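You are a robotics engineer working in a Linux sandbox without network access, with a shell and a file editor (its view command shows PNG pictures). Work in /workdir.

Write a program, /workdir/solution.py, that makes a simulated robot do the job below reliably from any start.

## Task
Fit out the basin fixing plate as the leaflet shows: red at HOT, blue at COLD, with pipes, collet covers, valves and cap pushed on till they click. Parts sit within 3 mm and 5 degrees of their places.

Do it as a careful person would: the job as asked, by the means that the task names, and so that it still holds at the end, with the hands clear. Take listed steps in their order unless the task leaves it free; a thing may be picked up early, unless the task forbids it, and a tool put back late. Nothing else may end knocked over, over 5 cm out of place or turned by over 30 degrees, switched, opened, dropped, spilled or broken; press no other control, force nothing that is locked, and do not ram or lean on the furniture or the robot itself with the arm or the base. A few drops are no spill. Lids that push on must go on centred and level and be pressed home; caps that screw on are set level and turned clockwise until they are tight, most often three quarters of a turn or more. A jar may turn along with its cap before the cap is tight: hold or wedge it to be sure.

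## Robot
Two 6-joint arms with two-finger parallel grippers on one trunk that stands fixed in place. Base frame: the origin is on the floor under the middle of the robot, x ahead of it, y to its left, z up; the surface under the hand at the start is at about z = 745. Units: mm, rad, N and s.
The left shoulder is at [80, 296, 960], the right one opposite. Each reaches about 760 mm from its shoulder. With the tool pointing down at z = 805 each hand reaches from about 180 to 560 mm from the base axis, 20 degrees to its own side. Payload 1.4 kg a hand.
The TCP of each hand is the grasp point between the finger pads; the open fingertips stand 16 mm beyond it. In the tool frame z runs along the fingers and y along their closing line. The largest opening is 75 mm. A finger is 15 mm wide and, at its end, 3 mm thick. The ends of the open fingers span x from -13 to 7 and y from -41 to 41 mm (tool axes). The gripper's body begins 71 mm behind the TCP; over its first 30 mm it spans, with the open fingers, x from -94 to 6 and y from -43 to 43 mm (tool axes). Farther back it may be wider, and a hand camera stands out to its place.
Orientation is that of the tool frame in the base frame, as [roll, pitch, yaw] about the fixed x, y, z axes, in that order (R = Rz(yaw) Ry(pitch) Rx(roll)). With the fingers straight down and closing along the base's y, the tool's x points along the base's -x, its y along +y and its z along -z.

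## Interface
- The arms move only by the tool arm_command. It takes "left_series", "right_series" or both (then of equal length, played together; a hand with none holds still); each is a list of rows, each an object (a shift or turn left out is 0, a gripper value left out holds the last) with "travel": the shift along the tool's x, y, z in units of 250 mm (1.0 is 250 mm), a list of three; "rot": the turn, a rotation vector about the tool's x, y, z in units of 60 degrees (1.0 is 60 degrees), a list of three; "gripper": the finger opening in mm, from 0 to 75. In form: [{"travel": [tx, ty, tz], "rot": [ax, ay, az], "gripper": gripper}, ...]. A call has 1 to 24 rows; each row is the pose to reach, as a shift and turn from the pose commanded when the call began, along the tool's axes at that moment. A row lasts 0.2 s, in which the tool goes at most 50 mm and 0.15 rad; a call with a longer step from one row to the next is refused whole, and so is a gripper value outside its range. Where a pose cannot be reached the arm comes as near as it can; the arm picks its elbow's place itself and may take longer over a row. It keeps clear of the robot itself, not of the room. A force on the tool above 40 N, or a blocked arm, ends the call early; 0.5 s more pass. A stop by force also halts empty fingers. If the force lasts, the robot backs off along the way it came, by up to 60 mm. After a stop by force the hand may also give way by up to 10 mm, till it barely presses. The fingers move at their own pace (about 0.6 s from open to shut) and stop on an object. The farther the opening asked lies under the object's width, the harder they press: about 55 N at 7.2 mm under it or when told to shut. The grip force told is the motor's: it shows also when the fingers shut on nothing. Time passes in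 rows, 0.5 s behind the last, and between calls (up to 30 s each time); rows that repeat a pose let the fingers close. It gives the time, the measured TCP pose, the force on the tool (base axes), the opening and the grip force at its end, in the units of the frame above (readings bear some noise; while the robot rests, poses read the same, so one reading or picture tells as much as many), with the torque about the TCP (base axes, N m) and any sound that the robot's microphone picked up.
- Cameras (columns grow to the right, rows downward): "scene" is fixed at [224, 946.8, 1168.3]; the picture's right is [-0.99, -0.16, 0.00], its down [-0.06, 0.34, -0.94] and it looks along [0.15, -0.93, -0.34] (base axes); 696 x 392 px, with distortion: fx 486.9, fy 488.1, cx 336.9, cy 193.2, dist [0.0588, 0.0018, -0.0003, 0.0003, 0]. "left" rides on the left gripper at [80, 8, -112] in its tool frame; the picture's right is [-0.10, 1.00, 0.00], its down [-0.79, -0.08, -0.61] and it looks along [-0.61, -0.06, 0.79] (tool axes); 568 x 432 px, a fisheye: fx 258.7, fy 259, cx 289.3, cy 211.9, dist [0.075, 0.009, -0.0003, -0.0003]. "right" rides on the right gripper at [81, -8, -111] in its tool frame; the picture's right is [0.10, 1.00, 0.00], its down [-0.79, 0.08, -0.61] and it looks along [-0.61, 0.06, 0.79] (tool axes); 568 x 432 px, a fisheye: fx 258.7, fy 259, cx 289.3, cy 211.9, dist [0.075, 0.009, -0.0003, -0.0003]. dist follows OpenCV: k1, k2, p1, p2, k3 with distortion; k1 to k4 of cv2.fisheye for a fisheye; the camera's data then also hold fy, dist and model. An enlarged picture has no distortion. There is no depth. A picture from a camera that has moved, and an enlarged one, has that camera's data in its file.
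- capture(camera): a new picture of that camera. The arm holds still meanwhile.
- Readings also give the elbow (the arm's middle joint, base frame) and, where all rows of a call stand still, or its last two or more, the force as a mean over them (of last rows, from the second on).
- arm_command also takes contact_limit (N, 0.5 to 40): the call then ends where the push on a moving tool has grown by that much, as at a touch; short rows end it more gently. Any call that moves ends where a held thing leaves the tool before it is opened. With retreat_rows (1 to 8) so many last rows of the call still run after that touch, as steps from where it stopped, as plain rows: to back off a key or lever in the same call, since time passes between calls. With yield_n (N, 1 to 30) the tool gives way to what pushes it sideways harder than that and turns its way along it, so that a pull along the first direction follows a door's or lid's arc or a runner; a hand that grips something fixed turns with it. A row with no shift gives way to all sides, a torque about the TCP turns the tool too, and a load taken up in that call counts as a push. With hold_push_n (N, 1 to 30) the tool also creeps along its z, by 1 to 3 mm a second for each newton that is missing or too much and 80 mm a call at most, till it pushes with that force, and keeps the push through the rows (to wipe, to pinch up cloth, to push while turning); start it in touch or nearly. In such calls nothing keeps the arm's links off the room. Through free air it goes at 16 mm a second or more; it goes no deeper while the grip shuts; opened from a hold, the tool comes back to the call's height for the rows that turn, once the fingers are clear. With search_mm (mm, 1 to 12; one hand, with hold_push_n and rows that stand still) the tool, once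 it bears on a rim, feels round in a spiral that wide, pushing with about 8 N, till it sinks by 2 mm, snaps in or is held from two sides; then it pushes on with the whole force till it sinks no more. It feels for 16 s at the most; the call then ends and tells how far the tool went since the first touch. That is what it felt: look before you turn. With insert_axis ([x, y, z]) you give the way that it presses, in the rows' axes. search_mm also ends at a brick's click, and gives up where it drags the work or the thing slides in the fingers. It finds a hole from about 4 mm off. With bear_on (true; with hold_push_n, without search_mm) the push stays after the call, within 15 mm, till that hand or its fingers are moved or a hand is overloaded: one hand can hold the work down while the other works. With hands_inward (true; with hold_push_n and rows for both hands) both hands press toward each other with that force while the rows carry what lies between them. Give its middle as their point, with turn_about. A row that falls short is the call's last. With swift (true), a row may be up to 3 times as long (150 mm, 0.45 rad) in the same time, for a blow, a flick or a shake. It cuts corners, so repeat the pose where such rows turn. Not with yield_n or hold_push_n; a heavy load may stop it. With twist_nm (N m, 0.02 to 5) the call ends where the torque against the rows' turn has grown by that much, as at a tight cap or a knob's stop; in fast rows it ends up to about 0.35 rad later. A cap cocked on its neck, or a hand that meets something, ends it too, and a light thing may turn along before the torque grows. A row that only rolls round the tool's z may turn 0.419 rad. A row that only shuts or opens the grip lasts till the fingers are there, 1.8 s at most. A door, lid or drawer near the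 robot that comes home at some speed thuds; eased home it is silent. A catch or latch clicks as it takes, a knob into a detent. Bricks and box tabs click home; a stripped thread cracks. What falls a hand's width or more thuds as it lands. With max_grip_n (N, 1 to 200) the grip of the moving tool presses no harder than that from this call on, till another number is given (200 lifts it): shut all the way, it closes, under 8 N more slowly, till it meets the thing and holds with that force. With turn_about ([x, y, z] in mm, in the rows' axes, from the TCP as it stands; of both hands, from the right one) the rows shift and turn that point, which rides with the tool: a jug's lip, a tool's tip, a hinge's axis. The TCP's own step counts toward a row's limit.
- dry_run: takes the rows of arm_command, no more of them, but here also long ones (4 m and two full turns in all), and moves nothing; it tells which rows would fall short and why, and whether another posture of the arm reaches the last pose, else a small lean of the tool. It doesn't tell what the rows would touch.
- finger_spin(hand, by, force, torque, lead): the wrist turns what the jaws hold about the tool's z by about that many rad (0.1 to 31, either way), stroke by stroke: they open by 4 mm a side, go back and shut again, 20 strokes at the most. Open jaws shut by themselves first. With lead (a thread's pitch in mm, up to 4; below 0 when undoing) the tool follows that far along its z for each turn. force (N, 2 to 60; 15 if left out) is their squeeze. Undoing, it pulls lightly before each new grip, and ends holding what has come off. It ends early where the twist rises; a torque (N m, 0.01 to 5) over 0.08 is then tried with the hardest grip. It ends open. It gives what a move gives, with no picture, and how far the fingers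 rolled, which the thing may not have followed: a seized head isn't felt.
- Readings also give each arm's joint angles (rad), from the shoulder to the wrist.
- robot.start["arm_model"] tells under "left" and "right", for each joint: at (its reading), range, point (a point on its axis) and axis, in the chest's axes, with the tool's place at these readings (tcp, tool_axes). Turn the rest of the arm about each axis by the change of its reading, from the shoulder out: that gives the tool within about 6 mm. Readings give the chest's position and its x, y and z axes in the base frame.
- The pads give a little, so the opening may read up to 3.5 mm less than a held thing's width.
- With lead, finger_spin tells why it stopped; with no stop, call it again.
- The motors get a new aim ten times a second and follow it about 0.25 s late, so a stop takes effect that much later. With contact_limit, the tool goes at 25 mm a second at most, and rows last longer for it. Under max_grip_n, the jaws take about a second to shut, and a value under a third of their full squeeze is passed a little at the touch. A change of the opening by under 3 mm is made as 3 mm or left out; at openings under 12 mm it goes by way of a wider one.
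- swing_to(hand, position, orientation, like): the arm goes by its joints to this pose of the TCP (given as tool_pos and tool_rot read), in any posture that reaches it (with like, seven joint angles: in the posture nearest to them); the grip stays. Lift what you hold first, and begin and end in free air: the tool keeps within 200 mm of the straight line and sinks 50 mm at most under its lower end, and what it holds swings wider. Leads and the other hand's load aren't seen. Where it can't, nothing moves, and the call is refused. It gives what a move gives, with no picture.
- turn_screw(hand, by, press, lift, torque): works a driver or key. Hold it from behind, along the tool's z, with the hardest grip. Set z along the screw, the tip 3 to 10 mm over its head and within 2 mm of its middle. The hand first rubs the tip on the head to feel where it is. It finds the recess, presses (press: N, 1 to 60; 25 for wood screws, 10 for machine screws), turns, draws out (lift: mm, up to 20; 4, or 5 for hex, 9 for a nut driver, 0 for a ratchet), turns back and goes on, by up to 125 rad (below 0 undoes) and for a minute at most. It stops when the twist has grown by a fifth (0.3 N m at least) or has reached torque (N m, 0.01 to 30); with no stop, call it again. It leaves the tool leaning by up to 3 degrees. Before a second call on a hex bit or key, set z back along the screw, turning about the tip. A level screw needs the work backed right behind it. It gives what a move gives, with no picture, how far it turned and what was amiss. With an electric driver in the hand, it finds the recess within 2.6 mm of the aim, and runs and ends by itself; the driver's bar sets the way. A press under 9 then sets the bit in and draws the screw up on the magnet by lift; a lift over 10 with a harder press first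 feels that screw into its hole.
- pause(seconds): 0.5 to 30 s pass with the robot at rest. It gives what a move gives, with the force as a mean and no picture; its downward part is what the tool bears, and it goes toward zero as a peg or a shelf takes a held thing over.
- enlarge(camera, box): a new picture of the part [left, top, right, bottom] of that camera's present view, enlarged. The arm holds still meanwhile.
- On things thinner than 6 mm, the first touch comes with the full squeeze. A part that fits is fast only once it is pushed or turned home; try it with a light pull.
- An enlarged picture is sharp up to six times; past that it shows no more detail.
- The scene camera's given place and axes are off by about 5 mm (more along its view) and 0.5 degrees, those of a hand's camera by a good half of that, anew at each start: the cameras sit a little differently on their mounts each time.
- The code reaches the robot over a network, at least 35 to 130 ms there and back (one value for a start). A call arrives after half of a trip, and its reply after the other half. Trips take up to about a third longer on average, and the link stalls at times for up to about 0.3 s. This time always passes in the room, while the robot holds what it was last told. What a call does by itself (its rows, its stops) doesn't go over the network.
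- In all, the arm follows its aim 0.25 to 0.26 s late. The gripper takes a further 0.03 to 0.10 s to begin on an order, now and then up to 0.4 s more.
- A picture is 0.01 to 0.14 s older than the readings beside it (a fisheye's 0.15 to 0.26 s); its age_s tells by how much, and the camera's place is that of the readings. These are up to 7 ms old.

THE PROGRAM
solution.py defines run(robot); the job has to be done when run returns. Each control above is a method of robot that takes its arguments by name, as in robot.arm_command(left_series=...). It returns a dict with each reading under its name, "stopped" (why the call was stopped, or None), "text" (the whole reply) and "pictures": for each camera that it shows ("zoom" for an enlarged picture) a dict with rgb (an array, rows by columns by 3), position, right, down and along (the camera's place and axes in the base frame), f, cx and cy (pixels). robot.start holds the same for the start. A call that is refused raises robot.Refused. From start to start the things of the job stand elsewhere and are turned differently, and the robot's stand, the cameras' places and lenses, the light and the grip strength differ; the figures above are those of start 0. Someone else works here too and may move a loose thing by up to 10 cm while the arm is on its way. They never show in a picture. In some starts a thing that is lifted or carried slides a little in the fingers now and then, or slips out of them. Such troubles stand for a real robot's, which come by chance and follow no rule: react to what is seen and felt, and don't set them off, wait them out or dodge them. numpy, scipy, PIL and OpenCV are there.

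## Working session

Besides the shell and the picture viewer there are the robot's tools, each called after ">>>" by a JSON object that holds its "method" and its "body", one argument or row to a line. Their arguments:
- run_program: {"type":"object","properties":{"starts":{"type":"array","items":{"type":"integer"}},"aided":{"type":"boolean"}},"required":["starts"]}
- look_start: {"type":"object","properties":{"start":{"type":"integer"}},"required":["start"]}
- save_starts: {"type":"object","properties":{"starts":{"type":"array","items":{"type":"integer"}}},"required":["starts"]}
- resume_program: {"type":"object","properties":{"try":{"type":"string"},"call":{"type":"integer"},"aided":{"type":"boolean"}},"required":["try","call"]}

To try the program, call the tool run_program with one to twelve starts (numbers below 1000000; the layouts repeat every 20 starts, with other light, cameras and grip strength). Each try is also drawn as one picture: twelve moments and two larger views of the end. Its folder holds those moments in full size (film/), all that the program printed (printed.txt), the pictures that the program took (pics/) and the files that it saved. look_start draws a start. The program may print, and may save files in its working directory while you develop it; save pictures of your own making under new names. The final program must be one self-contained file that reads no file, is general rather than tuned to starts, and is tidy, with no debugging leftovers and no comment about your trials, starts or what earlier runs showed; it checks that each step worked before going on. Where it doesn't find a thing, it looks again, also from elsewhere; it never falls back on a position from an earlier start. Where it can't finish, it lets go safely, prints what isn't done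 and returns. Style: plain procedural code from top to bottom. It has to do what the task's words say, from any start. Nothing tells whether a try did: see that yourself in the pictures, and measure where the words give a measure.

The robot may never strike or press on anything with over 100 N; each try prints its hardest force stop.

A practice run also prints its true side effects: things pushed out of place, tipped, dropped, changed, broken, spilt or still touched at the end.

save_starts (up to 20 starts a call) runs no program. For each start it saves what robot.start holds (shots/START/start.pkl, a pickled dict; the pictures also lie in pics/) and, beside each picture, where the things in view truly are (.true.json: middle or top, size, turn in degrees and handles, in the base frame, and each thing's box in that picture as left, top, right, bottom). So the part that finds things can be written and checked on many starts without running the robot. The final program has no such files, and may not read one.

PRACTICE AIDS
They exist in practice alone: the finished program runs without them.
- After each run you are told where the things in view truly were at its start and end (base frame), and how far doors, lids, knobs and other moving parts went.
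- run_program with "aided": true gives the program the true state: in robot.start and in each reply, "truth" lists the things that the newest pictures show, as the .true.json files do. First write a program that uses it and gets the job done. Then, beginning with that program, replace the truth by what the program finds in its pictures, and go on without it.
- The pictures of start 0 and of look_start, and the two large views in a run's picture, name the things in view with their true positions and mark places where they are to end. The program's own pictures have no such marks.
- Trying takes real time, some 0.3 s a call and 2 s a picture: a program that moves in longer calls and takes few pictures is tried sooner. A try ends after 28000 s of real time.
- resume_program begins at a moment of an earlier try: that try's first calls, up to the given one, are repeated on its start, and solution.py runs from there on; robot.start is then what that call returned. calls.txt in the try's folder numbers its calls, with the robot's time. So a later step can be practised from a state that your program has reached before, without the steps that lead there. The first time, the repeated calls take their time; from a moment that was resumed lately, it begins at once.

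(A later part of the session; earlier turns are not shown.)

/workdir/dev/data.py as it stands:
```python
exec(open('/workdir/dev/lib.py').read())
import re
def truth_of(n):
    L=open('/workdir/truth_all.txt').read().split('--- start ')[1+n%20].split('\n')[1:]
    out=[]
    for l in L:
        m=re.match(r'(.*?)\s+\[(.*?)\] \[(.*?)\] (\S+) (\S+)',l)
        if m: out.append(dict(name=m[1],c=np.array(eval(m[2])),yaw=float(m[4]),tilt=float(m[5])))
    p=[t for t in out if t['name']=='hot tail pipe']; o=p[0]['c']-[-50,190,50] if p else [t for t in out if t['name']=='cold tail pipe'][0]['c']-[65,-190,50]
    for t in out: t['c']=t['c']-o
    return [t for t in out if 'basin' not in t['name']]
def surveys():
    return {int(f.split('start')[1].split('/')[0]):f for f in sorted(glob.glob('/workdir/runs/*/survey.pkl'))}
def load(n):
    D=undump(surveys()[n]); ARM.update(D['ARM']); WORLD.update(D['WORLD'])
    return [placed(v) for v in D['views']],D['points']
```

```bash
cd /workdir && cat dev/src/50_arm.py dev/src/65_parts.py
```

```text
# ---------------------------------------------------------------- the arms

JOINT_LOW = np.array([-2.583, -1.536, 0.035, -1.536, 0.035, -2.059])
JOINT_HIGH = np.array([3.019, 2.059, 3.054, 1.536, 3.107, 2.059])
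UPPER_ARM, FOREARM, WRIST = 264.0, np.array([245.0, 0, 60]), 74.0
TOOL_OFFSET = np.array([44.0, 0, 166.3])
TOOL_AXES = np.array([[0, 0, 1.0], [0, 1, 0], [-1, 0, 0]])
STIFFNESS = np.array([80, 80, 80, 10, 10, 10.0])
TRAIL = np.array([[-4, -26, -12, -11, -10, -11], [4, 18, 9, 10, 10, 11]]) / 1000
LEAST_STEP = np.array([0.002, 0.003, 0.005, 0.003, 0.003, 0.003])
SAG = np.array([0.0009, 0.0013, 0.004])
PLAY = np.array([0.0028, 0.001, 0.0002, 0.0005, 0.002, 0.0007])
ERROR_SPREAD = np.r_[[0.04] * 6, [0.001] * 3, [0.0005] * 6, [0.004] * 3, [4.0] * 3, [0.005] * 3, [1.5] * 3]

WORLD = {}
ARM = {}
PART = {}
#D TRACE = []


class Trouble(Exception):
    """A step did not work out."""


def tool_axes(azimuth, tilt):
    """The tool pointing down, leaned by tilt so that it points toward the azimuth, the camera behind it."""
    return (turn(Z, azimuth) @ turn(Y, 180 - tilt))[:3, :3]


def chain(hand, q):
    """Points of the shoulder, elbow, forearm's end and wrist, and the tool's pose, in the robot's frame."""
    side = SIDE[hand]
    R = spin(-side * q[0] * Z)
    shoulder = np.array([60, 300 * side, 960]) + 20 * R[:, 0]
    elbow = shoulder + R @ spin(q[1] * Y) @ (UPPER_ARM * Z)
    R = R @ spin((q[1] + q[2] - np.pi / 2) * Y)
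    end = elbow + R @ FOREARM
    R = R @ spin(q[3] * Y)
    wrist = end + WRIST * R[:, 0]
    R = R @ spin(side * (q[4] - np.pi / 2) * Z) @ TOOL_AXES @ spin(-side * q[5] * Z)
    return np.array([shoulder, elbow, end, wrist]), pose(wrist + R @ TOOL_OFFSET, R)


def joints_for(hand, T):
    """Joint angles for a tool pose in the robot's frame, or for many; NaN where the pose is too far."""
    side = SIDE[hand]
    x, y, z = np.moveaxis(T[..., :3, 3] - T[..., :3, :3] @ TOOL_OFFSET - (60, 300 * side, 960), -1, 0)
    swing = np.arctan2(y, x)
    cos, sin = np.cos(swing)[..., None], np.sin(swing)[..., None]
    ahead, across, above = cos * T[..., 0, :3] + sin * T[..., 1, :3], cos * T[..., 1, :3] - sin * T[..., 0, :3], T[..., 2, :3]
    pitch, yaw = np.arctan2(-above[..., 2], ahead[..., 2]), np.arcsin(across[..., 2].clip(-1, 1))
    below = -np.sin(pitch)[..., None] * ahead - np.cos(pitch)[..., None] * above
    out, up = np.hypot(x, y) - 20 - WRIST * np.cos(pitch), z + WRIST * np.sin(pitch)
    fore = np.linalg.norm(FOREARM)
    cosine = (out ** 2 + up ** 2 - UPPER_ARM ** 2 - fore ** 2) / (2 * UPPER_ARM * fore)
    bend = np.where(abs(cosine) <= 1, np.arccos(cosine.clip(-1, 1)), np.nan)
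    shoulder = np.arctan2(out, up) - np.arctan2(fore * np.sin(bend), UPPER_ARM + fore * np.cos(bend))
    elbow = bend + np.arctan2(FOREARM[2], FOREARM[0])
    return np.stack([-side * swing, shoulder, elbow, pitch - shoulder - elbow + np.pi / 2,
                     np.pi / 2 + side * yaw, side * np.arctan2(below[..., 1], below[..., 0])], -1)


def joint_error(hand, q, lean, error):
    """True minus read joint angles: offsets, sag under the arm's weight and play against the last move."""
    points, T = chain(hand, q)
    weights = np.vstack([(points[:-1] + points[1:]) / 2, apply(T, (-44, 0, -100))])
    outward = np.array([np.cos(q[0]), -SIDE[hand] * np.sin(q[0]), 0])
    load = [((weights[j:] - points[j]) @ outward) @ np.array([14, 10, 4.5, 10])[j:] / 1000 for j in range(3)]
    return error[:6] + np.r_[0, (SAG + error[6:9]) * load, 0, 0] - (PLAY + error[9:15]) * lean


def true_base(hand, error):
    return WORLD["base"] @ nudged(np.eye(4), error[21:27], np.array([60, 300 * SIDE[hand], 900]))


def true_tool(hand, q, lean, error):
    return true_base(hand, error) @ chain(hand, q + joint_error(hand, q, lean, error))[1]


def true_mount(hand, error):
    return pose(error[18:21]) @ ARM[hand]["mount"] @ pose(axes=spin(error[15:18]))


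def tool(hand):
    """Where the tool truly is, in the work frame."""
    arm = ARM[hand]
    return true_tool(hand, arm["q"], arm["lean"], arm["error"])


def motor_angles(hand, T):
    """The readings at which the tool is truly at T, with the joints in the middle of their play."""
    error = ARM[hand]["error"]
    q = joints_for(hand, inverse(true_base(hand, error)) @ T)
    return q if np.isnan(q).any() else q - joint_error(hand, q - error[:6], 0, error)


def posture(hand):
    """The present joint angles without their play."""
    return ARM[hand]["q"] - PLAY * ARM[hand]["lean"]


def motion_matrix(hand, q, point):
    """How each joint turns the tool (first three rows) and shifts a point of it (last three), in the work frame."""
    T = true_tool(hand, q, 0, ARM[hand]["error"])
    steps = [true_tool(hand, q + 1e-4 * joint, 0, ARM[hand]["error"]) @ inverse(T) for joint in np.eye(6)]
    return np.array([np.r_[spin_of(S[:3, :3]), apply(S, point) - point] for S in steps]).T / 1e-4


def ease(q):
    """How far (rad) joint angles stay from the joints' ends and from a stretched elbow."""
    return np.nan_to_num(np.minimum(np.minimum(q - JOINT_LOW, JOINT_HIGH - q).min(-1), (q[..., 2] - 0.45) / 2), nan=-1.0)


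def read_pose(reply, hand):
    return pose(reply[hand + "_tool_pos"], Rotation.from_euler("xyz", reply[hand + "_tool_rot"]).as_matrix())


def heard(*sounds):
    """How often such sounds have been heard so far."""
    return sum(any(sound in line for sound in sounds) for line in WORLD["heard"])


def take_readings(reply):
    WORLD["heard"] += [line for line in reply["text"].splitlines() if line.startswith("heard")]
    for hand, arm in ARM.items():
        q = joints_for(hand, read_pose(reply, hand))
        if np.isnan(q).any():
            q = np.delete(reply[hand + "_joint angles"], 2)
        arm["lean"] = np.clip(arm["lean"] + (q - arm["q"]) / np.maximum(PLAY, 0.001), -1, 1)
        arm.update(q=q, opening=reply[hand + "_gripper_width"], force=np.array(reply[hand + "_contact_force"]),
                   torque=np.array(reply[hand + "_ft_torque"]))
    return reply


def wake(robot):
    scene = robot.start["pictures"]["scene"]
    WORLD.update(base=np.eye(4), plate=np.eye(4), leaflet=[], scene=dict(lens_of(scene), T=camera_pose(scene)), heard=[])
    for hand in SIDE:
        T, picture = read_pose(robot.start, hand), robot.start["pictures"][hand]
        ARM[hand] = dict(q=joints_for(hand, T), lean=np.zeros(6), aim=T, trail=TRAIL.copy(),
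                         error=np.zeros(len(ERROR_SPREAD)), part=None, held=None, load=0.0, astray=False, cast=np.zeros(2),
                         mount=inverse(T) @ camera_pose(picture), lens=lens_of(picture))
    take_readings(robot.start)


def send(robot, hand, aims, grip=None, **options):
    """Plays commanded tool poses (robot's frame); tells whether they ran to their end."""
    arm = ARM[hand]
    steps = []
    for aim in aims:
        last = steps[-1] if steps else arm["aim"]
        distance, degrees = apart(last, aim)
        count = int(max(distance / 48, degrees / 8.3)) + 1
        steps += [between(last, aim, (k + 1) / count) for k in range(count)]
    for first in range(0, len(steps), 24):
        moves = [inverse(arm["aim"]) @ T for T in steps[first:first + 24]]
        rows = [{"travel": (T[:3, 3] / 250).tolist(), "rot": (spin_of(T[:3, :3]) * 3 / np.pi).tolist()} for T in moves]
        if grip is not None:
            rows[0]["gripper"] = float(grip)
        reply = take_readings(robot.arm_command(**{hand + "_series": rows}, **options))
        arm["aim"] = steps[first:first + 24][-1]
        if reply["stopped"] or "out of reach" in reply["text"]:
            arm.update(aim=chain(hand, arm["q"] + arm["trail"].mean(0))[1], astray=True)
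            return False
    return True


def regain_aim(robot, hand):
    """After a stop the commanded pose is known only roughly; in free air this sets it anew."""
    arm = ARM[hand]
    if not arm["astray"]:
        return
    try:
        take_readings(robot.swing_to(hand=hand, position=arm["aim"][:3, 3].tolist(), like=np.insert(arm["q"], 2, 0).tolist(),
                                     orientation=Rotation.from_matrix(arm["aim"][:3, :3]).as_euler("xyz").tolist()))
        arm["astray"] = False
        #D log('   regained', hand, (joints_for(hand, arm['aim']) - arm['q']) * 1000)
    except robot.Refused:
        pass


def give(hand, q, force, point=np.zeros(3)):
    """How far the joints' aims have to lie beyond q for a point of the tool to push with a force (N, work frame)."""
    T = true_tool(hand, q, 0, ARM[hand]["error"])
    return motion_matrix(hand, q, apply(T, point))[3:].T @ force / 1000 / STIFFNESS


def check_grip(hand):
    arm = ARM[hand]
    part = arm["part"]
    if part and part["kind"] == "patch" and heard("crash") and not part["broken"]:
        part["broken"] = True
        raise Trouble("the patch broke")
    if part and arm["opening"] < WIDTH[part["kind"]] - 7:
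        part["last"] = held_pose(hand)
        arm.update(part=None, held=None, load=0.0)
        raise Trouble(f"the {part['name']} slipped out of the fingers")


def follow(robot, hand, path, rest=4, grip=None, free=True):
    """Takes the joints through a list of postures, aiming ahead of each joint by what its friction, play and load take.

    After a move through free air it notes how far each joint trailed in the direction in which it went.
    """
    arm = ARM[hand]
    start = last = posture(hand)
    centre = apply(arm["held"], arm["part"]["body"]["middle"]) if arm["part"] else np.zeros(3)
    sag = [give(hand, q, arm["load"] * Z, centre) if arm["load"] else 0 for q in [start, *path]]
    way, aims, middle = np.zeros(6), [], arm["trail"].mean(0)
    lag = np.nan_to_num(joints_for(hand, arm["aim"]) - arm["q"] - sag[0])
    still = arm["q"] + middle + 0.6 * (lag.clip(*arm["trail"]) - middle)
    for q, extra in zip(path, sag[1:]):
        moving = abs(q - last) > 0.0015
        way, last = np.where(moving, np.sign(q - last), way), np.where(moving, q, last)
        aims.append(chain(hand, np.where(way == 0, still, q + way * PLAY + np.where(way < 0, *arm["trail"])) + extra)[1])
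    #D before = arm["q"], lag
    done = send(robot, hand, aims + aims[-1:] * rest, grip)
    #D TRACE.append(dict(n=_ST['n'], hand=hand, start=before[0], lag0=before[1], want=path[-1] - start, way=way, q=arm["q"], aim=joints_for(hand, aims[-1]), miss=path[-1] - posture(hand), trail=arm["trail"].copy(), force=arm["force"], done=done, free=free, rest=rest, rows=len(path), part=arm["part"] and arm["part"]["kind"], unit=give(hand, path[-1], Z, centre), load=arm["load"]))
    if done:
        went = way * (posture(hand) - start) > 0.0015
        arm["lean"] = np.where(went & (abs(path[-1] - start) > 0.02), way, arm["lean"])
        if free and rest:
            arm["astray"] = arm["astray"] or abs(path[-1] - posture(hand)).max() > 0.08
            miss = (path[-1] - posture(hand)).clip(-0.03, 0.03)
            arm["trail"] = arm["trail"] + np.array([way < 0, way > 0]) * np.where(went, 0.5 * miss, 0.6 * miss + way * LEAST_STEP / 2)
    check_grip(hand)
    return done


def glide(robot, hand, T, pace=8.0, **options):
    """Moves the tool on a straight line, by about pace mm a row."""
    start = tool(hand)
    distance, degrees = apart(start, T)
    count = int(max(distance, 4 * degrees) / pace) + 1
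    path = [motor_angles(hand, between(start, T, (k + 1) / count)) for k in range(count)]
    if np.isnan(path).any():
        raise Trouble("a place is out of reach")
    return follow(robot, hand, path, **options)


def settle(robot, hand, T, point, within=0.5, height=1.0, degrees=1.0, tries=10):
    """Brings a point that the tool carries to where it is with the tool at T, moving as few joints as will do.

    Joints that stick or jump are used less from then on, and the limits widen from try to try.
    """
    weight, doubt = np.r_[[57.3 / degrees] * 3, 1 / within, 1 / within, 1 / height], LEAST_STEP / 2
    for attempt in range(tries + 1):
        off = T @ inverse(tool(hand))
        miss = weight * np.r_[spin_of(off[:3, :3]), point - apply(inverse(off), point)]
        #D log('      settle', attempt, miss / weight * np.repeat([57.3, 1], 3))
        near = max(np.linalg.norm(miss[:3]), np.linalg.norm(miss[3:5]), abs(miss[5])) < 1 + attempt / 12
        if near or attempt == tries:
            return near
        motion = weight[:, None] * motion_matrix(hand, posture(hand), point)
        plans = []
        for chosen in np.array(np.meshgrid(*[(0, 1)] * 6)).reshape(6, -1).T[1:]:
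            step = np.linalg.lstsq(motion * chosen, miss, rcond=None)[0] * chosen
            step = np.sign(step) * np.maximum(abs(step), LEAST_STEP)
            plans.append((((miss - motion @ step) ** 2).sum() + ((motion * chosen * doubt) ** 2).sum(), step))
        step = min(plans, key=lambda plan: plan[0])[1]
        aim = posture(hand) + step
        follow(robot, hand, [aim], rest=4)
        doubt = np.where(step == 0, doubt, np.sqrt(0.7 * doubt ** 2 + 0.3 * (aim - posture(hand)) ** 2))


def joint_line(start, end, step=0.09):
    count = int(abs(end - start).max() / step) + 1
    shares = np.sin(np.linspace(0, np.pi / 2, int(count * 1.3) + 2)[1:]) ** 2
    return [start + share * (end - start) for share in shares]


def snap(robot, camera, point=None, radius=None):
    """A picture of a camera; with a point, an enlarged one of the ball of that radius round it."""
    arm = ARM.get(camera)
    if point is None:
        picture = robot.capture(camera=camera)["pictures"][camera]
    else:
        lens = dict(arm["lens"], T=tool(camera) @ true_mount(camera, arm["error"])) if arm else WORLD["scene"]
        ball = project(lens, point + radius * unit(np.array(np.meshgrid(*[(-1.0, 0, 1)] * 3)).reshape(3, -1).T))
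        size = lens["size"]
        low, high = np.clip(ball.min(0), 0, np.subtract(size, 40)), np.clip(ball.max(0), 40, size)
        picture = robot.enlarge(camera=camera, box=[int(v) for v in (*low, *high)])["pictures"]["zoom"]
    view = dict(make_view(picture, camera_pose(picture)), camera=camera)
    if not arm:
        return dict(view, T=WORLD["scene"]["T"], hand=[thing for hand in ARM for thing in arm_shapes(hand, ARM[hand]["q"])])
    q = joints_for(camera, view["T"] @ inverse(arm["mount"]))
    return placed(dict(view, q=arm["q"] if np.isnan(q).any() else q, lean=arm["lean"], opening=arm["opening"]))


def placed(view):
    """Sets a view's true camera pose, and the hand that shows in it, from its readings."""
    hand = view["camera"]
    view["tool"] = true_tool(hand, view["q"], view["lean"], ARM[hand]["error"])
    view["T"] = view["tool"] @ true_mount(hand, ARM[hand]["error"])
    view["hand"] = fingers(view["tool"], view["opening"]) + [(solid(PALM[hand]["hulls"][:2]), view["tool"])]
    return view


def fingers(T, opening):
    return [(FINGERS[side], T @ pose((0, side * opening / 2, 0))) for side in (1, -1)]


def hand_shapes(hand, T, opening):
    return fingers(T, opening) + [(PALM[hand], T)]


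def arm_shapes(hand, q):
    """The whole arm in a posture, roughly."""
    joints = apply(WORLD["base"], chain(hand, q)[0])
    links = [(link, pose(a, aligned(Z, b - a))) for link, a, b in zip(LINKS, joints, joints[1:])]
    return links + hand_shapes(hand, true_tool(hand, q, ARM[hand]["lean"], ARM[hand]["error"]), ARM[hand]["opening"])


def held_pose(hand):
    return tool(hand) @ ARM[hand]["held"]


def hand_and_load(hand):
    arm = ARM[hand]
    return hand_shapes(hand, tool(hand), arm["opening"]) + ([(arm["part"]["body"], held_pose(hand))] if arm["part"] else [])


# ---------------------------------------------------------------- finding the parts

CORNER, CELLS, CELL = np.array([-390.0, -600.0]), (190, 400), 3.0
LAYERS = np.arange(-6.0, 130, 12)
LEVELS = {0: BENCH, 1: 0.0, 2: 15.0, 3: 28.0, 7: PATCH_TOP}


def rests(kind):
    """The ways in which a part may lie about."""
    if kind == "patch":
        return [turn(Z, yaw) for yaw in range(-90, 90, 10)]
    if kind in RINGS:
        return [np.eye(4)] + [turn(Z, yaw) @ turn(Y, tilt) for tilt, last in ((30, 360), (90, 180)) for yaw in range(0, last, 45)]
    return [np.eye(4)] + [turn(Z, yaw) @ turn(Y, 90) @ turn(Z, 90) for yaw in range(0, 360, 15)]


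def variants(part, T):
    """Poses that fill much the same room as T."""
    if part["kind"] == "valve":
        return [T @ turn(Z, roll) for roll in range(0, 360, 15)]
    if part["kind"] == "patch" or abs(T[2, 2]) > 0.5 and part["kind"] not in RINGS:
        return [T]
    return [T, T @ pose(2 * part["body"]["middle"]) @ turn(X, 180)]


def lowest(body, T):
    return apply(T, body["corners"])[:, 2].min()


def footing():
    """For each level, the cells where something can lie on it."""
    grid = np.mgrid[:CELLS[0], :CELLS[1]].reshape(2, -1).T * CELL + CORNER
    patch = PART["patch"]
    solid = furniture() + ([(patch["body"], patch["pose"])] if patch["pose"] is not None else [])
    gaps = [[clearance(np.c_[grid, np.full(len(grid), z)], solid, 12) for z in (level - 3, level + 16)] for level in LEVELS.values()]
    return {layer: ((below < 0) & (above > 0)).reshape(CELLS) for layer, (below, above) in zip(LEVELS, gaps)}


def likeness(volume, body, T, layer):
    """For each cell, how well the tints round it suit the body with its middle there and its underside in that layer."""
    span = np.arange(-int(body["radius"] / CELL) - 4, int(body["radius"] / CELL) + 5) * CELL
    T = shifted(T, -apply(T, body["middle"]) * (1, 1, 0) - lowest(body, T) * Z)
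    heights = np.arange(6, apply(T, body["corners"])[:, 2].max(), 12)[:len(LAYERS) - layer]
    cells = np.stack(np.meshgrid(heights, span, span, indexing="ij"), -1)[..., [1, 2, 0]]
    gaps = {tint: clearance(cells.reshape(-1, 3), [(solid([h for h in body["hulls"] if tint_of(h) == tint]), T)], 12)
            for tint in {tint_of(hull) for hull in body["hulls"]}}
    score = 0
    for tint, gap in gaps.items():
        inside, shell = gap < 0, (gap < 10) & (np.min(list(gaps.values()), axis=0) > 3)
        template = (inside / max(inside.sum(), 1) - shell / max(shell.sum(), 1)).reshape(cells.shape[:3])
        score += sum(cv2.filter2D(volume[layer + k][tint], -1, sheet) for k, sheet in enumerate(template)) / len(gaps)
    return score


def guesses(part, volume, ground):
    """Poses at which the tints suggest the part, the likeliest places first."""
    body, others, peaks = part["body"], things(part), []
    for layer in ground:
        room = cv2.dilate(ground[layer].astype(np.uint8), np.ones([2 * int(0.7 * body["radius"] / CELL) + 1] * 2, np.uint8))
        for T in rests(part["kind"]) if room.any() else ():
            score = likeness(volume, body, T, layer) * room
            for cell in np.argwhere((score == cv2.dilate(score, np.ones((15, 15), np.uint8))) & (score > 0.15)):
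                at = np.r_[CORNER + CELL * cell - apply(T, body["middle"])[:2], LEVELS[layer] - lowest(body, T)]
                peaks.append((score[tuple(cell)], cell, shifted(T, at)))
    chosen, core = [], body["middle"] + 0.6 * (body["corners"][::4] - body["middle"])
    for score, cell, T in sorted(peaks, key=lambda peak: -peak[0])[:200]:
        in_stand = T[2, 2] > 0.9 and part["kind"] not in RINGS
        if sum(abs(cell - other).max() < 8 for other, _ in chosen) < 3 and (in_stand or clearance(apply(T, core), others, 1).min() > -2):
            chosen.append((cell, T))
    return [T for _, T in chosen[:24]]


def best_views(views, body, T, others, count=6):
    """The views that show most of a body, and from nearest."""
    points = apply(T, body["corners"][::3])
    worth = [(in_picture(v, project(v, points)) & ~hidden(points, v["T"][:3, 3], others + v["hand"])).mean()
             / np.linalg.norm(points.mean(0) - v["T"][:3, 3]) for v in views]
    return [views[k] for k in np.argsort(worth)[::-1][:count] if worth[k] > 0]


def colour_match(views, body, T):
    """How far a body at T has its own tints in the views (0 to 1), and the area (mm2 a view) that bears it out."""
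    sums, evidence = np.zeros((len(TINTS), 2)), 0.0
    views = [view for view in views if view["camera"] in ARM]
    for view in views:
        eye, labels = view["T"][:3, 3], np.full(view["rgb"].shape[:2], 255, np.uint8)
        distances = np.linalg.norm(apply(T, body["middles"]) - eye, axis=1)
        for k in np.argsort(-distances):
            pixels = project(view, apply(T, body["hulls"][k]["corners"])).clip(-5000, 5000)
            cv2.fillConvexPoly(labels, cv2.convexHull(pixels.round().astype(np.int32)), tint_of(body["hulls"][k]))
        inside = labels < 255
        values, labels = tints(view)[inside], labels[inside]
        own, shown = values[np.arange(len(labels)), labels], values[:, -1]
        area = (distances.mean() / view["focal"][0]) ** 2
        np.add.at(sums, labels, area * np.c_[own, shown])
        evidence += area * (own - shown / 2).sum() / len(views)
    shown = sums[:, 1] > 30
    return (sums[shown, 0] / sums[shown, 1]).mean() if shown.any() else 0.0, evidence


def laid_flat(part, T):
    """T made level on the bench, the board or its seat's axis, if it nearly is so. A lying pipe is rolled till its x points down."""
    body = part["body"]
    if on_its_axis(part, T) and part["kind"] != "patch":
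        seat = seat_of(part)
        return pose((*seat[:2, 3], max(T[2, 3], seat[2, 3])), aligned(T[:3, 2], Z) @ T[:3, :3])
    if part["kind"] in ("pipe", "waste") and abs(T[2, 2]) < 0.7:
        return T @ turn(Z, heading(-T[2, :2]))
    flat = nudged(T, np.r_[spin_of(aligned(T[:3, 2], np.sign(T[2, 2]) * Z)), 0, 0, 0], apply(T, body["middle"]))
    for level in (BENCH, 0):
        if abs(T[2, 2]) > 0.99 and abs(lowest(body, flat) - level) < 1.6:
            return shifted(flat, (level - lowest(body, flat)) * Z)
    return T


def best_variant(part, T, views, others, turns=(20, 20, 30), shifts=(10, 10, 4)):
    """Fits the likeliest variants of a pose; returns the best one and the share of its edges found."""
    body = part["body"]

    def worth(fit):
        unlikely = 0.5 * (fit[2, 2] < -0.5) + (lowest(body, fit) < lowest(body, T) - 5)
        return (edge_evidence(views, body, fit, others) + colour_match(views, body, fit)[1] / 20) * (1 - unlikely)

    fits = [fit_pose(body, start, views, others, (1.4, 1, 0.7, 0.5, 0.4), near_pose(body, start, turns, shifts), 200)
            for start in sorted(variants(part, T), key=worth)[-3:]]
    #D log('   variants', [(round(float(worth(f[0])), 1), round(float(f[1]), 2)) for f in fits])
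    return max(fits, key=lambda fit: worth(fit[0]))


def spot(part, views, volume, ground):
    """The part's likeliest pose on the given ground, and how well it suits the views."""
    body, others, rough = part["body"], things(part), []
    for count, guess in enumerate(guesses(part, volume, ground)):
        if count > 3 and max((fit[0] for fit in rough), default=0) > 0.55:
            break
        near = best_views(views, body, guess, others)
        T, found = fit_pose(body, guess, near, others, (4, 3, 2, 1.4, 1, 0.6), near_pose(body, guess, (20, 20, 30), (10, 10, 4)), 100)
        colours = min(colour_match(near, body, T)[0] + 0.35, 1)
        colours *= 0.85 if part["kind"] in RINGS and T[2, 2] < 0.97 else 1
        middle = apply(T, body["middle"])[None]
        if colours > 0.6 and clearance(middle, others)[0] > -2 and clearance(middle, WORLD["leaflet"])[0] > 20:
            rough.append((found * colours, colours, T, near))
    fits = [(*best_variant(part, T, near, others), colours) for _, colours, T, near in sorted(rough, key=lambda fit: -fit[0])[:2]]
    #D log('spot', part['name'], [(round(float(f), 2), round(float(c), 2), apply(T, body['middle']).round().astype(int).tolist(), round(angle(T[:3, 2], Z))) for f, c, T, _ in sorted(rough, key=lambda f: -f[0])[:5]], [round(float(f[1]), 2) for f in fits])
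    T, found, colours = max(fits, key=lambda fit: fit[1] * fit[2], default=(None, 0, 0))
    return T, found * colours


def spot_all(parts, views):
    volume = [np.ascontiguousarray(overhead(views, CORNER, CELLS, z, CELL)[0].transpose(2, 0, 1)) for z in LAYERS]
    ground = footing()
    for part in sorted(parts, key=lambda part: -part["body"]["radius"]):
        T, score = spot(part, views, volume, {layer: ground[layer] for layer in (0, 1)})
        if score < 0.4 or part["kind"] == "patch":
            T, score = max((T, score), spot(part, views, volume, {layer: ground[layer] for layer in (2, 3, 7)}), key=lambda fit: fit[1])
        part["pose"] = laid_flat(part, T) if score > 0.33 else None
        #D log('  found', part['name'], score)
```

```bash
cd /workdir && cat dev/p3.py dev/p6.py dev/harness.py dev/t_all.py dev/sm.py; ls runs/022_start7/*.pkl runs/022_start14/*.pkl; grep -i "waste" truth_all.txt | head -30
```

```text
# planner diagnostics: python3 dev/p3.py state.pkl|N "part name"
import sys,pickle,os
exec(open('/workdir/dev/data.py').read()); os.chdir('/tmp'); exec(open('/workdir/dev/harness.py').read())
def get(a,upto=None):
    if a.endswith('.pkl'): load_state(pickle.load(open('/workdir/'+a,'rb')))
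    else:
        D=pickle.load(open('/tmp/parts_%s.pkl'%a,'rb')); S=pickle.load(open('/workdir/runs/014_start0/state_red_pipe_49.pkl','rb'))
        WORLD.update(S['WORLD']); WORLD.update(D['WORLD']); list_parts()
        for h in SIDE: ARM[h]={**S['ARM'][h],**D['ARM'][h],'trail':TRAIL.copy(),'held':None}
        for k,p in D['PART'].items(): PART[k]['pose']=p['pose']
        for k,p in PART.items():
            if k==upto: break
            p.update(pose=seat_of(p),fitted=True)
def why(hand,part,T,grasp,taking,obstacles):
    at,opening=reach_pose(part,T,grasp),opening_for(part,taking); rise,sideways=rise_for(part,T),part['kind']=='patch'
    checks = [('at',at, opening, 0.7), ('at+3',shifted(at, 3 * Z), opening, 3.5 - 2 * sideways)]+[('back%d'%b,at @ pose(-b * Z), opening, 3.5 - 2 * sideways) for b in (15, 30, STAND_OFF)]+[('up%d'%u,shifted(tipped(T,grasp,1)@grasp if is_low_patch(part,T) else at, u * Z), WIDTH[part["kind"]], 3.5) for u in np.linspace(rise / 3, rise, 3)]
    names=['plate','board','bench','plinth']+['leaflet']*len(WORLD['leaflet'])+[k for k,p in PART.items() if p is not part and p['pose'] is not None]+['itself']
    for tag,place,width,wanted in checks:
        q=motor_angles(hand,place)
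        if not ease(q)>.04: return tag,'ease',q.round(2)
        for nm,o in zip(names,obstacles+([(part['body'],T)] if width==opening and not sideways else [])):
            g=room(hand,q,width,[o])-wanted
            if g<0: return tag,nm,round(float(g),1)
    return 'ok',
if __name__=='__main__' and len(sys.argv)>2:
    import collections
    get(sys.argv[1],sys.argv[2]); part=PART[sys.argv[2]]; opts=grasps(part['kind']); print(part['pose'].round(2)[:3], 'robot frame',apply(inverse(WORLD['base']),apply(part['pose'],part['body']['middle'])))
    lean=np.degrees(np.arccos(-opts[:,2,2].clip(-1,1)))
    for tag,T,taking in [('start',part['pose'],True),('seat',seat_of(part),False)]+[('seat180',seat_of(part)@turn(Z,180),False)]*(part['kind']=='patch'):
        c=grip_costs(part,T,opts); print(tag,np.isfinite(c).sum(1))
        for h,hand in enumerate(SIDE):
            C=collections.defaultdict(list)
            for g in np.flatnonzero(np.isfinite(c[h])):
                w=why(hand,part,T,opts[g],taking,things(part)); C[w[:2]].append((int(round(lean[g])) if part['kind']!='patch' else int(g),*([w[2]] if len(w)>2 and w[1]!='ease' else [])))
            for k,v in C.items(): print('  ',hand,k,len(v),sorted(set(v),key=lambda x:-x[-1])[:10])
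# python3 dev/p6.py state.pkl "part" : plan once
import sys; a=sys.argv[1:]; sys.argv=sys.argv[:1]
exec(open('/workdir/dev/p3.py').read())
import time
log=lambda *a:_bi.print(*a)
get(a[0],a[1]); t=time.time(); r=plan_leg(PART[a[1]],things(PART[a[1]])); print(r and r[1][:3,3].round(),time.time()-t)


# ================= DEV HARNESS (not in the final program) =================
import pickle as _pk, time as _tm, builtins as _bi, traceback as _tb
np.set_printoptions(precision=1, suppress=True, linewidth=220)
_LOG = open('log.txt', 'w')
_ST = dict(n=0, t=0.0, t0=_tm.time(), wait=0.0, robot=None)
def log(*a):
    _bi.print('[%d %.0fs]' % (_ST['n'], _ST['t']), *[round(float(x), 2) if isinstance(x, (float, np.floating)) else x for x in a], file=_LOG); _LOG.flush()
def print(*a):
    log('PRINT', *a)
    if not str(a[0]).startswith(('Trying', 'While')): _bi.print(*a)
def _slim(o):
    if isinstance(o, dict):
        if 'lab' in o: return {k: (v if k != 'rgb' else cv2.imencode('.jpg', v, [1, 97])[1]) for k, v in o.items() if k not in ('lab', 'hand', 'tints')}
        return {k: _slim(v) for k, v in o.items()}
    if isinstance(o, (list, tuple)): return type(o)(_slim(v) for v in o)
    return o
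def dump(name, o):
    _pk.dump(_slim(o), open(name + '.pkl', 'wb'))
class _Robot:
    def __init__(s, r): s._r = r; s.start = r.start; s.Refused = r.Refused
    def __getattr__(s, n):
        f = getattr(s._r, n)
        def g(**kw):
            t = _tm.time(); r = f(**kw); _ST['wait'] += _tm.time() - t; _ST['n'] += 1; _ST['t'] = r.get('time_s', _ST['t'])
            if 'truth' in r: _ST['truth'] = r['truth']
            ex = [l for l in r['text'].split('\n') if not l.startswith(('left_', 'right_', 'chest', 'time_s', 'left joints allow', 'right joints allow', 'taken')) and 'an f, cx' not in l and 'stops so far' not in l]
            if ex or r.get('stopped'): log('   >>', n, {k: v for k, v in kw.items() if 'series' not in k}, [l[:150] for l in ex])
            return r
        return g
def save_state(name):
    dump('state_%s_%d' % (name.replace(' ', '_'), _ST['n']), dict(ARM={h: dict(a, part=a['part'] and a['part']['name']) for h, a in ARM.items()}, WORLD=WORLD, PART={k: {x: y for x, y in p.items() if x not in ('body', 'seat', 'entry')} for k, p in PART.items()}, n=_ST['n'])); dump('trace', TRACE)
def load_state(S=None):
    import base64, zlib
    S = S or _pk.loads(zlib.decompress(base64.b64decode(STATE)))
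    ARM.update(S['ARM']); WORLD.update(S['WORLD']); list_parts(); _ST['n'] = S['n']
    for k, p in S['PART'].items(): PART[k].update(p)
    for p in PART.values():
        if p['pose'] is not None and not p['fitted']: p['pose'] = laid_flat(p, p['pose'])
    for a in ARM.values(): a['part'] = a['part'] and PART[a['part']]; a.setdefault('parked', PARKINGS[0]); WORLD.setdefault('heard', [])
def true_place(name):
    return [t for t in _ST.get('truth', []) if name in t['name']]
def run(robot):
    _ST['robot'] = _Robot(robot)
    try: dev_run(_ST['robot'])
    except Exception: print(_tb.format_exc()[-700:])
    dump('trace', TRACE)
    log('real %.0f s, waiting %.0f s' % (_tm.time() - _ST['t0'], _ST['wait']))
def jpg(name, view, things):
    im = np.ascontiguousarray(view['rgb'][..., ::-1])
    for k, (b, T) in enumerate(things):
        i = visible_edges(view, b, T, [t for j, t in enumerate(things) if j != k], most=3000)
        if len(i):
            for u, v in project(view, apply(T, b['points'][i])): im[int(round(v)), int(round(u))] = (0, 255, 0)
    cv2.imwrite('v%04d_%s.jpg' % (_ST['n'], name.replace(' ', '_')), im)
def show(T): return np.r_[T[:3, 3], np.degrees(T[:2, 2])]
def status(tag, hand):
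    a = ARM[hand]; log('  ', tag, show(tool(hand) @ a['held']), 'F', a['force'], 'lag', (joints_for(hand, a['aim']) - a['q']) * 1000, 'w', a['opening'])
def jpgs(name, views, things_):
    for v in views: jpg(name + '_' + v['camera'], v, things_)
def dev_run(robot):
    if STATE: load_state()
    else: wake(robot); list_parts(); survey(robot)
    try:
        for part in list(PART.values())[:globals().get('UPTO', 99)]:
            if part['name'] in globals().get('SKIP', ()): continue
            for _ in range(globals().get('LEGS', 7)):
                if part['fitted'] or part['broken']: break
                try: save_state(part['name']); advance(robot, part)
                except Trouble as trouble:
                    print(f"Trying again: {trouble}."); recover(robot); lose_sight_of(part)
            log('====', part['name'], part['fitted'])
            if not part['fitted']: print('gave up at', part['name']); break
        recover(robot)
    finally: save_state('end')
# compact per-run summary: python3 dev/sm.py 022 [starts]
import sys,glob,re
for d in sorted(glob.glob('/workdir/runs/%s_start*'%sys.argv[1]),key=lambda d:int(d.split('start')[-1])):
    if len(sys.argv)>2 and d.split('start')[-1] not in sys.argv[2:]: continue
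    out=[];cur='';first=None;lastpress='';notes=[]
    for l in open(d+'/log.txt'):
        m=re.match(r'\[(\d+) (\d+)s\] *(.*)',l)
        if not m: continue
        n,t=int(m[1]),m[3]
        if t.startswith('plan') or t.startswith('handover plan'):
            first=first or n; lean=re.search(r"\('(\w)\w+', (-?\d+), ('?)",t); cur+=' H' if t[0]=='h' else ' %s%s%s'%(lean[1],lean[2],'' if lean[3] else '>')
        elif re.match(r'stroke \d',t): cur+='t'
        elif t.startswith('press'):
            f=int(t.split()[1]); lastpress=f
            if f>=28: cur+='P'
        elif 'heard: snap' in t or 'click' in t: cur+='!'
        elif t.startswith('home?'): cur+='h'
        elif t.startswith('found'): cur+='S' if n>50 else ''
        elif t.startswith('>>'): cur+='{%d %s}'%(n,t.split('[',1)[-1][1:].replace('hand out of reach, approached as far as the arm can','OOR')[:38])
        elif t.startswith('PRINT'): cur+='<%d %s>'%(n,t[6:].replace('Trying again: ','')[:45])
        elif t.startswith('===='):
            out.append('%s@%s:%s%s'%(''.join(w[:2] for w in t.split()[1:-1]),first,cur,'' if t.endswith('True') else ' FAIL')); cur='';first=None
    print('--',d.split('start')[-1],' | '.join(out),cur, '| end',n)
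runs/022_start14/search_134.pkl
runs/022_start14/search_221.pkl
runs/022_start14/search_231.pkl
runs/022_start14/search_241.pkl
runs/022_start14/search_251.pkl
runs/022_start14/search_261.pkl
runs/022_start14/state_blue_collet_cover_181.pkl
runs/022_start14/state_blue_pipe_83.pkl
runs/022_start14/state_end_263.pkl
runs/022_start14/state_over_blue_collet_cover_194.pkl
runs/022_start14/state_over_blue_pipe_97.pkl
runs/022_start14/state_over_red_collet_cover_148.pkl
runs/022_start14/state_over_red_pipe_63.pkl
runs/022_start14/state_red_collet_cover_120.pkl
runs/022_start14/state_red_collet_cover_125.pkl
runs/022_start14/state_red_collet_cover_140.pkl
runs/022_start14/state_red_pipe_50.pkl
runs/022_start14/state_search_134.pkl
runs/022_start14/state_search_221.pkl
runs/022_start14/state_search_231.pkl
runs/022_start14/state_search_241.pkl
runs/022_start14/state_search_251.pkl
runs/022_start14/state_search_261.pkl
runs/022_start14/state_waste_pipe_211.pkl
runs/022_start14/state_waste_pipe_213.pkl
runs/022_start14/state_waste_pipe_223.pkl
runs/022_start14/state_waste_pipe_233.pkl
runs/022_start14/state_waste_pipe_243.pkl
runs/022_start14/state_waste_pipe_253.pkl
runs/022_start14/trace.pkl
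runs/022_start7/search_199.pkl
runs/022_start7/search_207.pkl
runs/022_start7/search_215.pkl
runs/022_start7/search_223.pkl
runs/022_start7/state_blue_collet_cover_158.pkl
runs/022_start7/state_blue_pipe_78.pkl
runs/022_start7/state_end_224.pkl
runs/022_start7/state_over_blue_collet_cover_167.pkl
runs/022_start7/state_over_blue_pipe_92.pkl
runs/022_start7/state_over_red_collet_cover_128.pkl
runs/022_start7/state_over_red_pipe_60.pkl
runs/022_start7/state_red_collet_cover_115.pkl
runs/022_start7/state_red_pipe_50.pkl
runs/022_start7/state_search_199.pkl
runs/022_start7/state_search_207.pkl
runs/022_start7/state_search_215.pkl
runs/022_start7/state_search_223.pkl
runs/022_start7/state_waste_pipe_187.pkl
runs/022_start7/state_waste_pipe_190.pkl
runs/022_start7/state_waste_pipe_192.pkl
runs/022_start7/state_waste_pipe_200.pkl
runs/022_start7/state_waste_pipe_208.pkl
runs/022_start7/state_waste_pipe_216.pkl
runs/022_start7/trace.pkl
waste pipe collar      [441.0, -110.0, 762.0] [56.0, 56.0, 11.0] 96.0 0 slr 
waste tail pipe        [608.0, -161.0, 773.0] [32.0, 32.0, 85.0] -116.0 90 slr 
waste test cap         [567.0, -249.0, 767.0] [41.0, 41.0, 20.0] 144.0 0 slr 
waste pipe collar      [504.0, -352.0, 762.0] [56.0, 56.0, 11.0] -78.0 0 slr 
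waste tail pipe        [580.0, -195.0, 802.0] [32.0, 32.0, 85.0] -90.0 0 slr 
waste test cap         [591.0, -318.0, 767.0] [41.0, 41.0, 20.0] -85.0 0 slr 
waste pipe collar      [516.0, -173.0, 762.0] [56.0, 56.0, 11.0] -83.0 0 slr 
waste tail pipe        [630.0, -245.0, 802.0] [32.0, 32.0, 85.0] -90.0 0 slr 
waste test cap         [602.0, -321.0, 767.0] [41.0, 41.0, 20.0] 120.0 0 slr 
waste pipe collar      [542.0, -227.0, 762.0] [56.0, 56.0, 11.0] -5.0 0 slr 
waste tail pipe        [605.0, -330.0, 773.0] [32.0, 32.0, 85.0] 46.0 90 slr 
waste test cap         [614.0, -394.0, 767.0] [41.0, 41.0, 20.0] -155.0 0 slr 
waste pipe collar      [449.0, -181.0, 762.0] [56.0, 56.0, 11.0] 122.0 0 slr 
waste tail pipe        [670.0, -281.0, 773.0] [32.0, 32.0, 85.0] -80.0 90 slr 
waste test cap         [615.0, -351.0, 767.0] [41.0, 41.0, 20.0] -50.0 0 slr 
waste pipe collar      [525.0, -215.0, 762.0] [56.0, 56.0, 11.0] -104.0 0 slr 
waste tail pipe        [630.0, -295.0, 802.0] [32.0, 32.0, 85.0] -90.0 0 slr 
waste test cap         [607.0, -367.0, 767.0] [41.0, 41.0, 20.0] 100.0 0 slr 
waste pipe collar      [549.0, -192.0, 762.0] [56.0, 56.0, 11.0] -8.0 0 slr 
waste tail pipe        [650.0, -213.0, 773.0] [32.0, 32.0, 85.0] 60.0 90 slr 
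waste test cap         [663.0, -306.0, 767.0] [41.0, 41.0, 20.0] -170.0 0 slr 
waste pipe collar      [507.0, -171.0, 762.0] [56.0, 56.0, 11.0] 85.0 0 slr 
waste tail pipe        [620.0, -251.0, 773.0] [32.0, 32.0, 85.0] 175.0 90 slr 
waste test cap         [620.0, -318.0, 767.0] [41.0, 41.0, 20.0] -15.0 0 slr 
waste pipe collar      [467.0, -286.0, 762.0] [56.0, 56.0, 11.0] 92.0 0 slr 
waste tail pipe        [550.0, -195.0, 773.0] [32.0, 32.0, 85.0] -153.0 90 slr 
waste test cap         [573.0, -300.0, 767.0] [41.0, 41.0, 20.0] -150.0 0 slr 
waste pipe collar      [581.0, -458.0, 762.0] [56.0, 56.0, 11.0] -100.0 0 slr 
waste tail pipe        [613.0, -315.0, 773.0] [32.0, 32.0, 85.0] 116.0 90 slr 
waste test cap         [551.0, -352.0, 767.0] [41.0, 41.0, 20.0] -9.0 0 slr 
```

```bash
cd /workdir && python3 dev/p3.py runs/022_start7/state_waste_pipe_187.pkl "waste pipe"; python3 dev/p3.py runs/022_start7/state_waste_pipe_190.pkl "waste pipe"; python3 dev/p3.py runs/022_start14/state_waste_pipe_211.pkl "waste pipe"; grep "waste tail" truth_all.txt; ls runs/022_start7/film runs/022_start7/ | head -40
```

```text
[[   0.    -1.     0.1   87.9]
 [   0.     0.1    1.  -313.9]
 [  -1.    -0.     0.    16. ]] robot frame [ 611.6 -270.7  765.1]
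start [  0 206]
   right ('at', 'board') 128 [(98, -0.7), (105, -1.8), (68, -1.9), (90, -2.4), (128, -2.5), (120, -2.5), (112, -2.5), (83, -2.6), (82, -2.7), (75, -2.8)]
   right ('at', 'plate') 76 [(68, -0.0), (68, -0.1), (82, -0.1), (83, -0.6), (90, -1.7), (75, -3.3), (75, -3.6), (75, -4.1), (83, -4.7), (60, -5.1)]
   right ('at+3', 'board') 2 [(90, -2.3), (83, -2.4)]
seat [184 186]
   left ('at', 'plate') 26 [(68, -0.3), (83, -0.9), (68, -1.3), (52, -2.6), (75, -3.4), (75, -3.6), (75, -3.7), (45, -5.8), (90, -6.9), (75, -7.3)]
   left ('ok',) 104 [(75,), (68,), (60,), (52,), (45,), (38,), (30,), (22,)]
   left ('at', 'red pipe') 18 [(38, -0.0), (38, -0.3), (60, -1.4), (45, -1.5), (60, -2.2), (68, -2.3), (75, -2.3), (75, -2.5), (60, -3.5), (60, -3.6)]
   left ('up57', 'ease') 7 [(38,), (30,), (23,), (22,)]
   left ('back30', 'ease') 1 [(15,)]
   left ('back45', 'ease') 2 [(15,)]
   left ('up38', 'ease') 7 [(38,), (23,)]
   left ('up19', 'ease') 2 [(23,)]
   left ('back30', 'red pipe') 1 [(60, -0.2)]
   left ('at', 'board') 16 [(83, -0.6), (83, -10.5), (90, -10.6)]
   right ('at', 'plate') 37 [(60, -0.1), (68, -1.3), (75, -3.0), (75, -3.6), (68, -3.6), (75, -3.7), (52, -4.7), (45, -5.8), (90, -6.3), (75, -7.2)]
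   right ('ok',) 98 [(75,), (68,), (60,), (52,), (45,), (38,), (30,)]
   right ('up57', 'ease') 4 [(45,), (38,), (30,)]
   right ('back45', 'ease') 1 [(22,)]
   right ('up19', 'ease') 4 [(30,), (23,)]
   right ('up38', 'ease') 4 [(45,), (30,), (23,)]
   right ('at', 'blue pipe') 19 [(38, -0.0), (45, -1.3), (60, -1.5), (75, -1.6), (68, -1.6), (60, -2.2), (75, -2.4), (60, -3.5), (52, -4.0), (45, -4.2)]
   right ('back15', 'blue pipe') 1 [(60, -1.4)]
   right ('back15', 'ease') 1 [(60,)]
   right ('at', 'board') 17 [(83, -0.6), (90, -10.1), (83, -10.5)]
[[   0.    -1.     0.1   83.9]
 [   0.     0.1    1.  -312.9]
 [  -1.     0.     0.    15.7]] robot frame [ 607.8 -269.5  764.9]
start [  0 206]
   right ('at', 'board') 133 [(98, -0.9), (83, -1.0), (90, -1.0), (105, -2.0), (68, -2.1), (83, -2.7), (112, -3.1), (75, -3.5), (90, -3.5), (120, -4.3)]
   right ('at', 'plate') 73 [(83, -0.4), (82, -1.1), (83, -1.5), (90, -1.6), (75, -3.1), (98, -3.4), (75, -4.0), (98, -5.4), (60, -5.4), (75, -6.4)]
seat [184 186]
   left ('at', 'plate') 26 [(68, -0.3), (83, -0.9), (68, -1.3), (52, -2.6), (75, -3.4), (75, -3.6), (75, -3.7), (45, -5.8), (90, -6.9), (75, -7.3)]
   left ('ok',) 104 [(75,), (68,), (60,), (52,), (45,), (38,), (30,), (22,)]
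   left ('at', 'red pipe') 18 [(38, -0.0), (38, -0.3), (60, -1.4), (45, -1.5), (60, -2.2), (68, -2.3), (75, -2.3), (75, -2.5), (60, -3.5), (60, -3.6)]
   left ('up57', 'ease') 7 [(38,), (30,), (23,), (22,)]
   left ('back30', 'ease') 1 [(15,)]
   left ('back45', 'ease') 2 [(15,)]
   left ('up38', 'ease') 7 [(38,), (23,)]
   left ('up19', 'ease') 2 [(23,)]
   left ('back30', 'red pipe') 1 [(60, -0.2)]
   left ('at', 'board') 16 [(83, -0.6), (83, -10.5), (90, -10.6)]
   right ('at', 'plate') 37 [(60, -0.1), (68, -1.3), (75, -3.0), (75, -3.6), (68, -3.6), (75, -3.7), (52, -4.7), (45, -5.8), (90, -6.3), (75, -7.2)]
   right ('ok',) 98 [(75,), (68,), (60,), (52,), (45,), (38,), (30,)]
   right ('up57', 'ease') 4 [(45,), (38,), (30,)]
   right ('back45', 'ease') 1 [(22,)]
   right ('up19', 'ease') 4 [(30,), (23,)]
   right ('up38', 'ease') 4 [(45,), (30,), (23,)]
   right ('at', 'blue pipe') 19 [(38, -0.0), (45, -1.3), (60, -1.5), (75, -1.6), (68, -1.6), (60, -2.2), (75, -2.4), (60, -3.5), (52, -4.0), (45, -4.2)]
   right ('back15', 'blue pipe') 1 [(60, -1.4)]
   right ('back15', 'ease') 1 [(60,)]
   right ('at', 'board') 17 [(83, -0.6), (90, -10.1), (83, -10.5)]
[[   0.    -0.4   -0.9  121.6]
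 [  -0.    -0.9    0.4 -251.6]
 [  -1.    -0.    -0.    16.1]] robot frame [ 613.5 -157.5  764.7]
start [ 27 133]
   left ('at', 'plate') 26 [(38, -0.6), (30, -0.9), (30, -2.1), (30, -3.4), (30, -4.1), (30, -4.4), (30, -4.7), (38, -5.2), (38, -9.8), (45, -10.0)]
   left ('at', 'board') 1 [(38, -8.9)]
   right ('at', 'board') 115 [(68, -3.3), (52, -3.8), (45, -4.1), (60, -4.1), (38, -4.2), (52, -4.2), (60, -4.3), (52, -4.3), (45, -4.3), (68, -4.4)]
   right ('at', 'plate') 18 [(38, -0.6), (30, -0.8), (30, -1.5), (30, -1.8), (38, -2.8), (30, -4.5), (30, -4.7), (22, -5.2), (38, -7.9), (22, -8.5)]
seat [257 120]
   left ('at', 'plate') 41 [(68, -0.3), (83, -0.9), (68, -1.3), (52, -2.6), (45, -3.0), (75, -3.4), (38, -3.6), (75, -3.6), (75, -3.7), (75, -4.5)]
   left ('ok',) 129 [(75,), (68,), (60,), (52,), (45,), (38,), (30,), (23,), (22,), (15,)]
   left ('at', 'blue pipe') 16 [(38, -0.1), (7, -0.1), (75, -1.5), (45, -1.5), (68, -1.6), (60, -1.6), (22, -1.7), (15, -1.8), (75, -2.3), (30, -2.9)]
   left ('at', 'red pipe') 25 [(38, -0.1), (38, -0.4), (60, -1.3), (45, -1.5), (22, -1.8), (60, -2.2), (75, -2.3), (68, -2.3), (75, -2.5), (60, -3.5)]
   left ('at+3', 'blue pipe') 1 [(30, -0.6)]
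   left ('up57', 'ease') 9 [(38,), (30,), (23,), (15,), (7,)]
   left ('back30', 'ease') 5 [(45,), (38,), (15,), (7,), (0,)]
   left ('back15', 'ease') 2 [(0,)]
   left ('back45', 'ease') 4 [(23,), (15,)]
   left ('up19', 'ease') 1 [(15,)]
   left ('up38', 'ease') 7 [(30,), (15,)]
   left ('back30', 'red pipe') 1 [(60, -0.3)]
   left ('at', 'board') 16 [(83, -0.6), (83, -10.5), (90, -10.6)]
   right ('up19', 'ease') 2 [(38,)]
   right ('ok',) 55 [(75,), (68,), (60,), (52,), (45,), (38,)]
   right ('up38', 'ease') 3 [(45,), (38,)]
   right ('at', 'blue pipe') 19 [(38, -0.1), (45, -1.3), (75, -1.5), (68, -1.6), (60, -1.6), (60, -2.2), (75, -2.3), (60, -3.5), (52, -4.0), (45, -4.1)]
   right ('up57', 'ease') 1 [(52,)]
   right ('back15', 'blue pipe') 1 [(60, -1.4)]
   right ('at', 'plate') 23 [(68, -1.3), (75, -3.0), (75, -3.6), (75, -3.7), (90, -6.3), (75, -7.2), (83, -8.9), (75, -10.1), (83, -10.4), (90, -11.8)]
   right ('at', 'board') 16 [(83, -0.6), (90, -10.1), (83, -10.5)]
waste tail pipe        [608.0, -161.0, 773.0] [32.0, 32.0, 85.0] -116.0 90 slr 
waste tail pipe        [580.0, -195.0, 802.0] [32.0, 32.0, 85.0] -90.0 0 slr 
waste tail pipe        [630.0, -245.0, 802.0] [32.0, 32.0, 85.0] -90.0 0 slr 
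waste tail pipe        [605.0, -330.0, 773.0] [32.0, 32.0, 85.0] 46.0 90 slr 
waste tail pipe        [670.0, -281.0, 773.0] [32.0, 32.0, 85.0] -80.0 90 slr 
waste tail pipe        [630.0, -295.0, 802.0] [32.0, 32.0, 85.0] -90.0 0 slr 
waste tail pipe        [650.0, -213.0, 773.0] [32.0, 32.0, 85.0] 60.0 90 slr 
waste tail pipe        [620.0, -251.0, 773.0] [32.0, 32.0, 85.0] 175.0 90 slr 
waste tail pipe        [550.0, -195.0, 773.0] [32.0, 32.0, 85.0] -153.0 90 slr 
waste tail pipe        [613.0, -315.0, 773.0] [32.0, 32.0, 85.0] 116.0 90 slr 
waste tail pipe        [557.0, -249.0, 773.0] [32.0, 32.0, 85.0] -97.0 90 slr 
waste tail pipe        [580.0, -295.0, 802.0] [32.0, 32.0, 85.0] -90.0 0 slr 
waste tail pipe        [607.0, -303.0, 773.0] [32.0, 32.0, 85.0] 40.0 90 slr 
waste tail pipe        [630.0, -145.0, 802.0] [32.0, 32.0, 85.0] -90.0 0 slr 
waste tail pipe        [613.0, -163.0, 773.0] [32.0, 32.0, 85.0] 40.0 90 slr 
waste tail pipe        [580.0, -295.0, 802.0] [32.0, 32.0, 85.0] -90.0 0 slr 
waste tail pipe        [567.0, -184.0, 772.0] [32.0, 32.0, 85.0] -133.0 90 slr 
waste tail pipe        [630.0, -295.0, 802.0] [32.0, 32.0, 85.0] -90.0 0 slr 
waste tail pipe        [571.0, -190.0, 773.0] [32.0, 32.0, 85.0] -109.0 90 slr 
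waste tail pipe        [663.0, -165.0, 773.0] [32.0, 32.0, 85.0] 131.0 90 slr 
runs/022_start7/:
calls.txt
film
film.png
log.txt
pics
printed.txt
search_199.pkl
search_207.pkl
search_215.pkl
search_223.pkl
solution.py
state_blue_collet_cover_158.pkl
state_blue_pipe_78.pkl
state_end_224.pkl
state_over_blue_collet_cover_167.pkl
state_over_blue_pipe_92.pkl
state_over_red_collet_cover_128.pkl
state_over_red_pipe_60.pkl
state_red_collet_cover_115.pkl
state_red_pipe_50.pkl
state_search_199.pkl
state_search_207.pkl
state_search_215.pkl
state_search_223.pkl
state_waste_pipe_187.pkl
state_waste_pipe_190.pkl
state_waste_pipe_192.pkl
state_waste_pipe_200.pkl
state_waste_pipe_208.pkl
state_waste_pipe_216.pkl
trace.pkl
v0050_scene.jpg
v0054_confirm_left.jpg
v0054_confirm_scene.jpg
v0065_hover_left.jpg
v0065_hover_scene.jpg
v0065_inhand_left.jpg
v0065_inhand_scene.jpg
v0078_home_left.jpg
```

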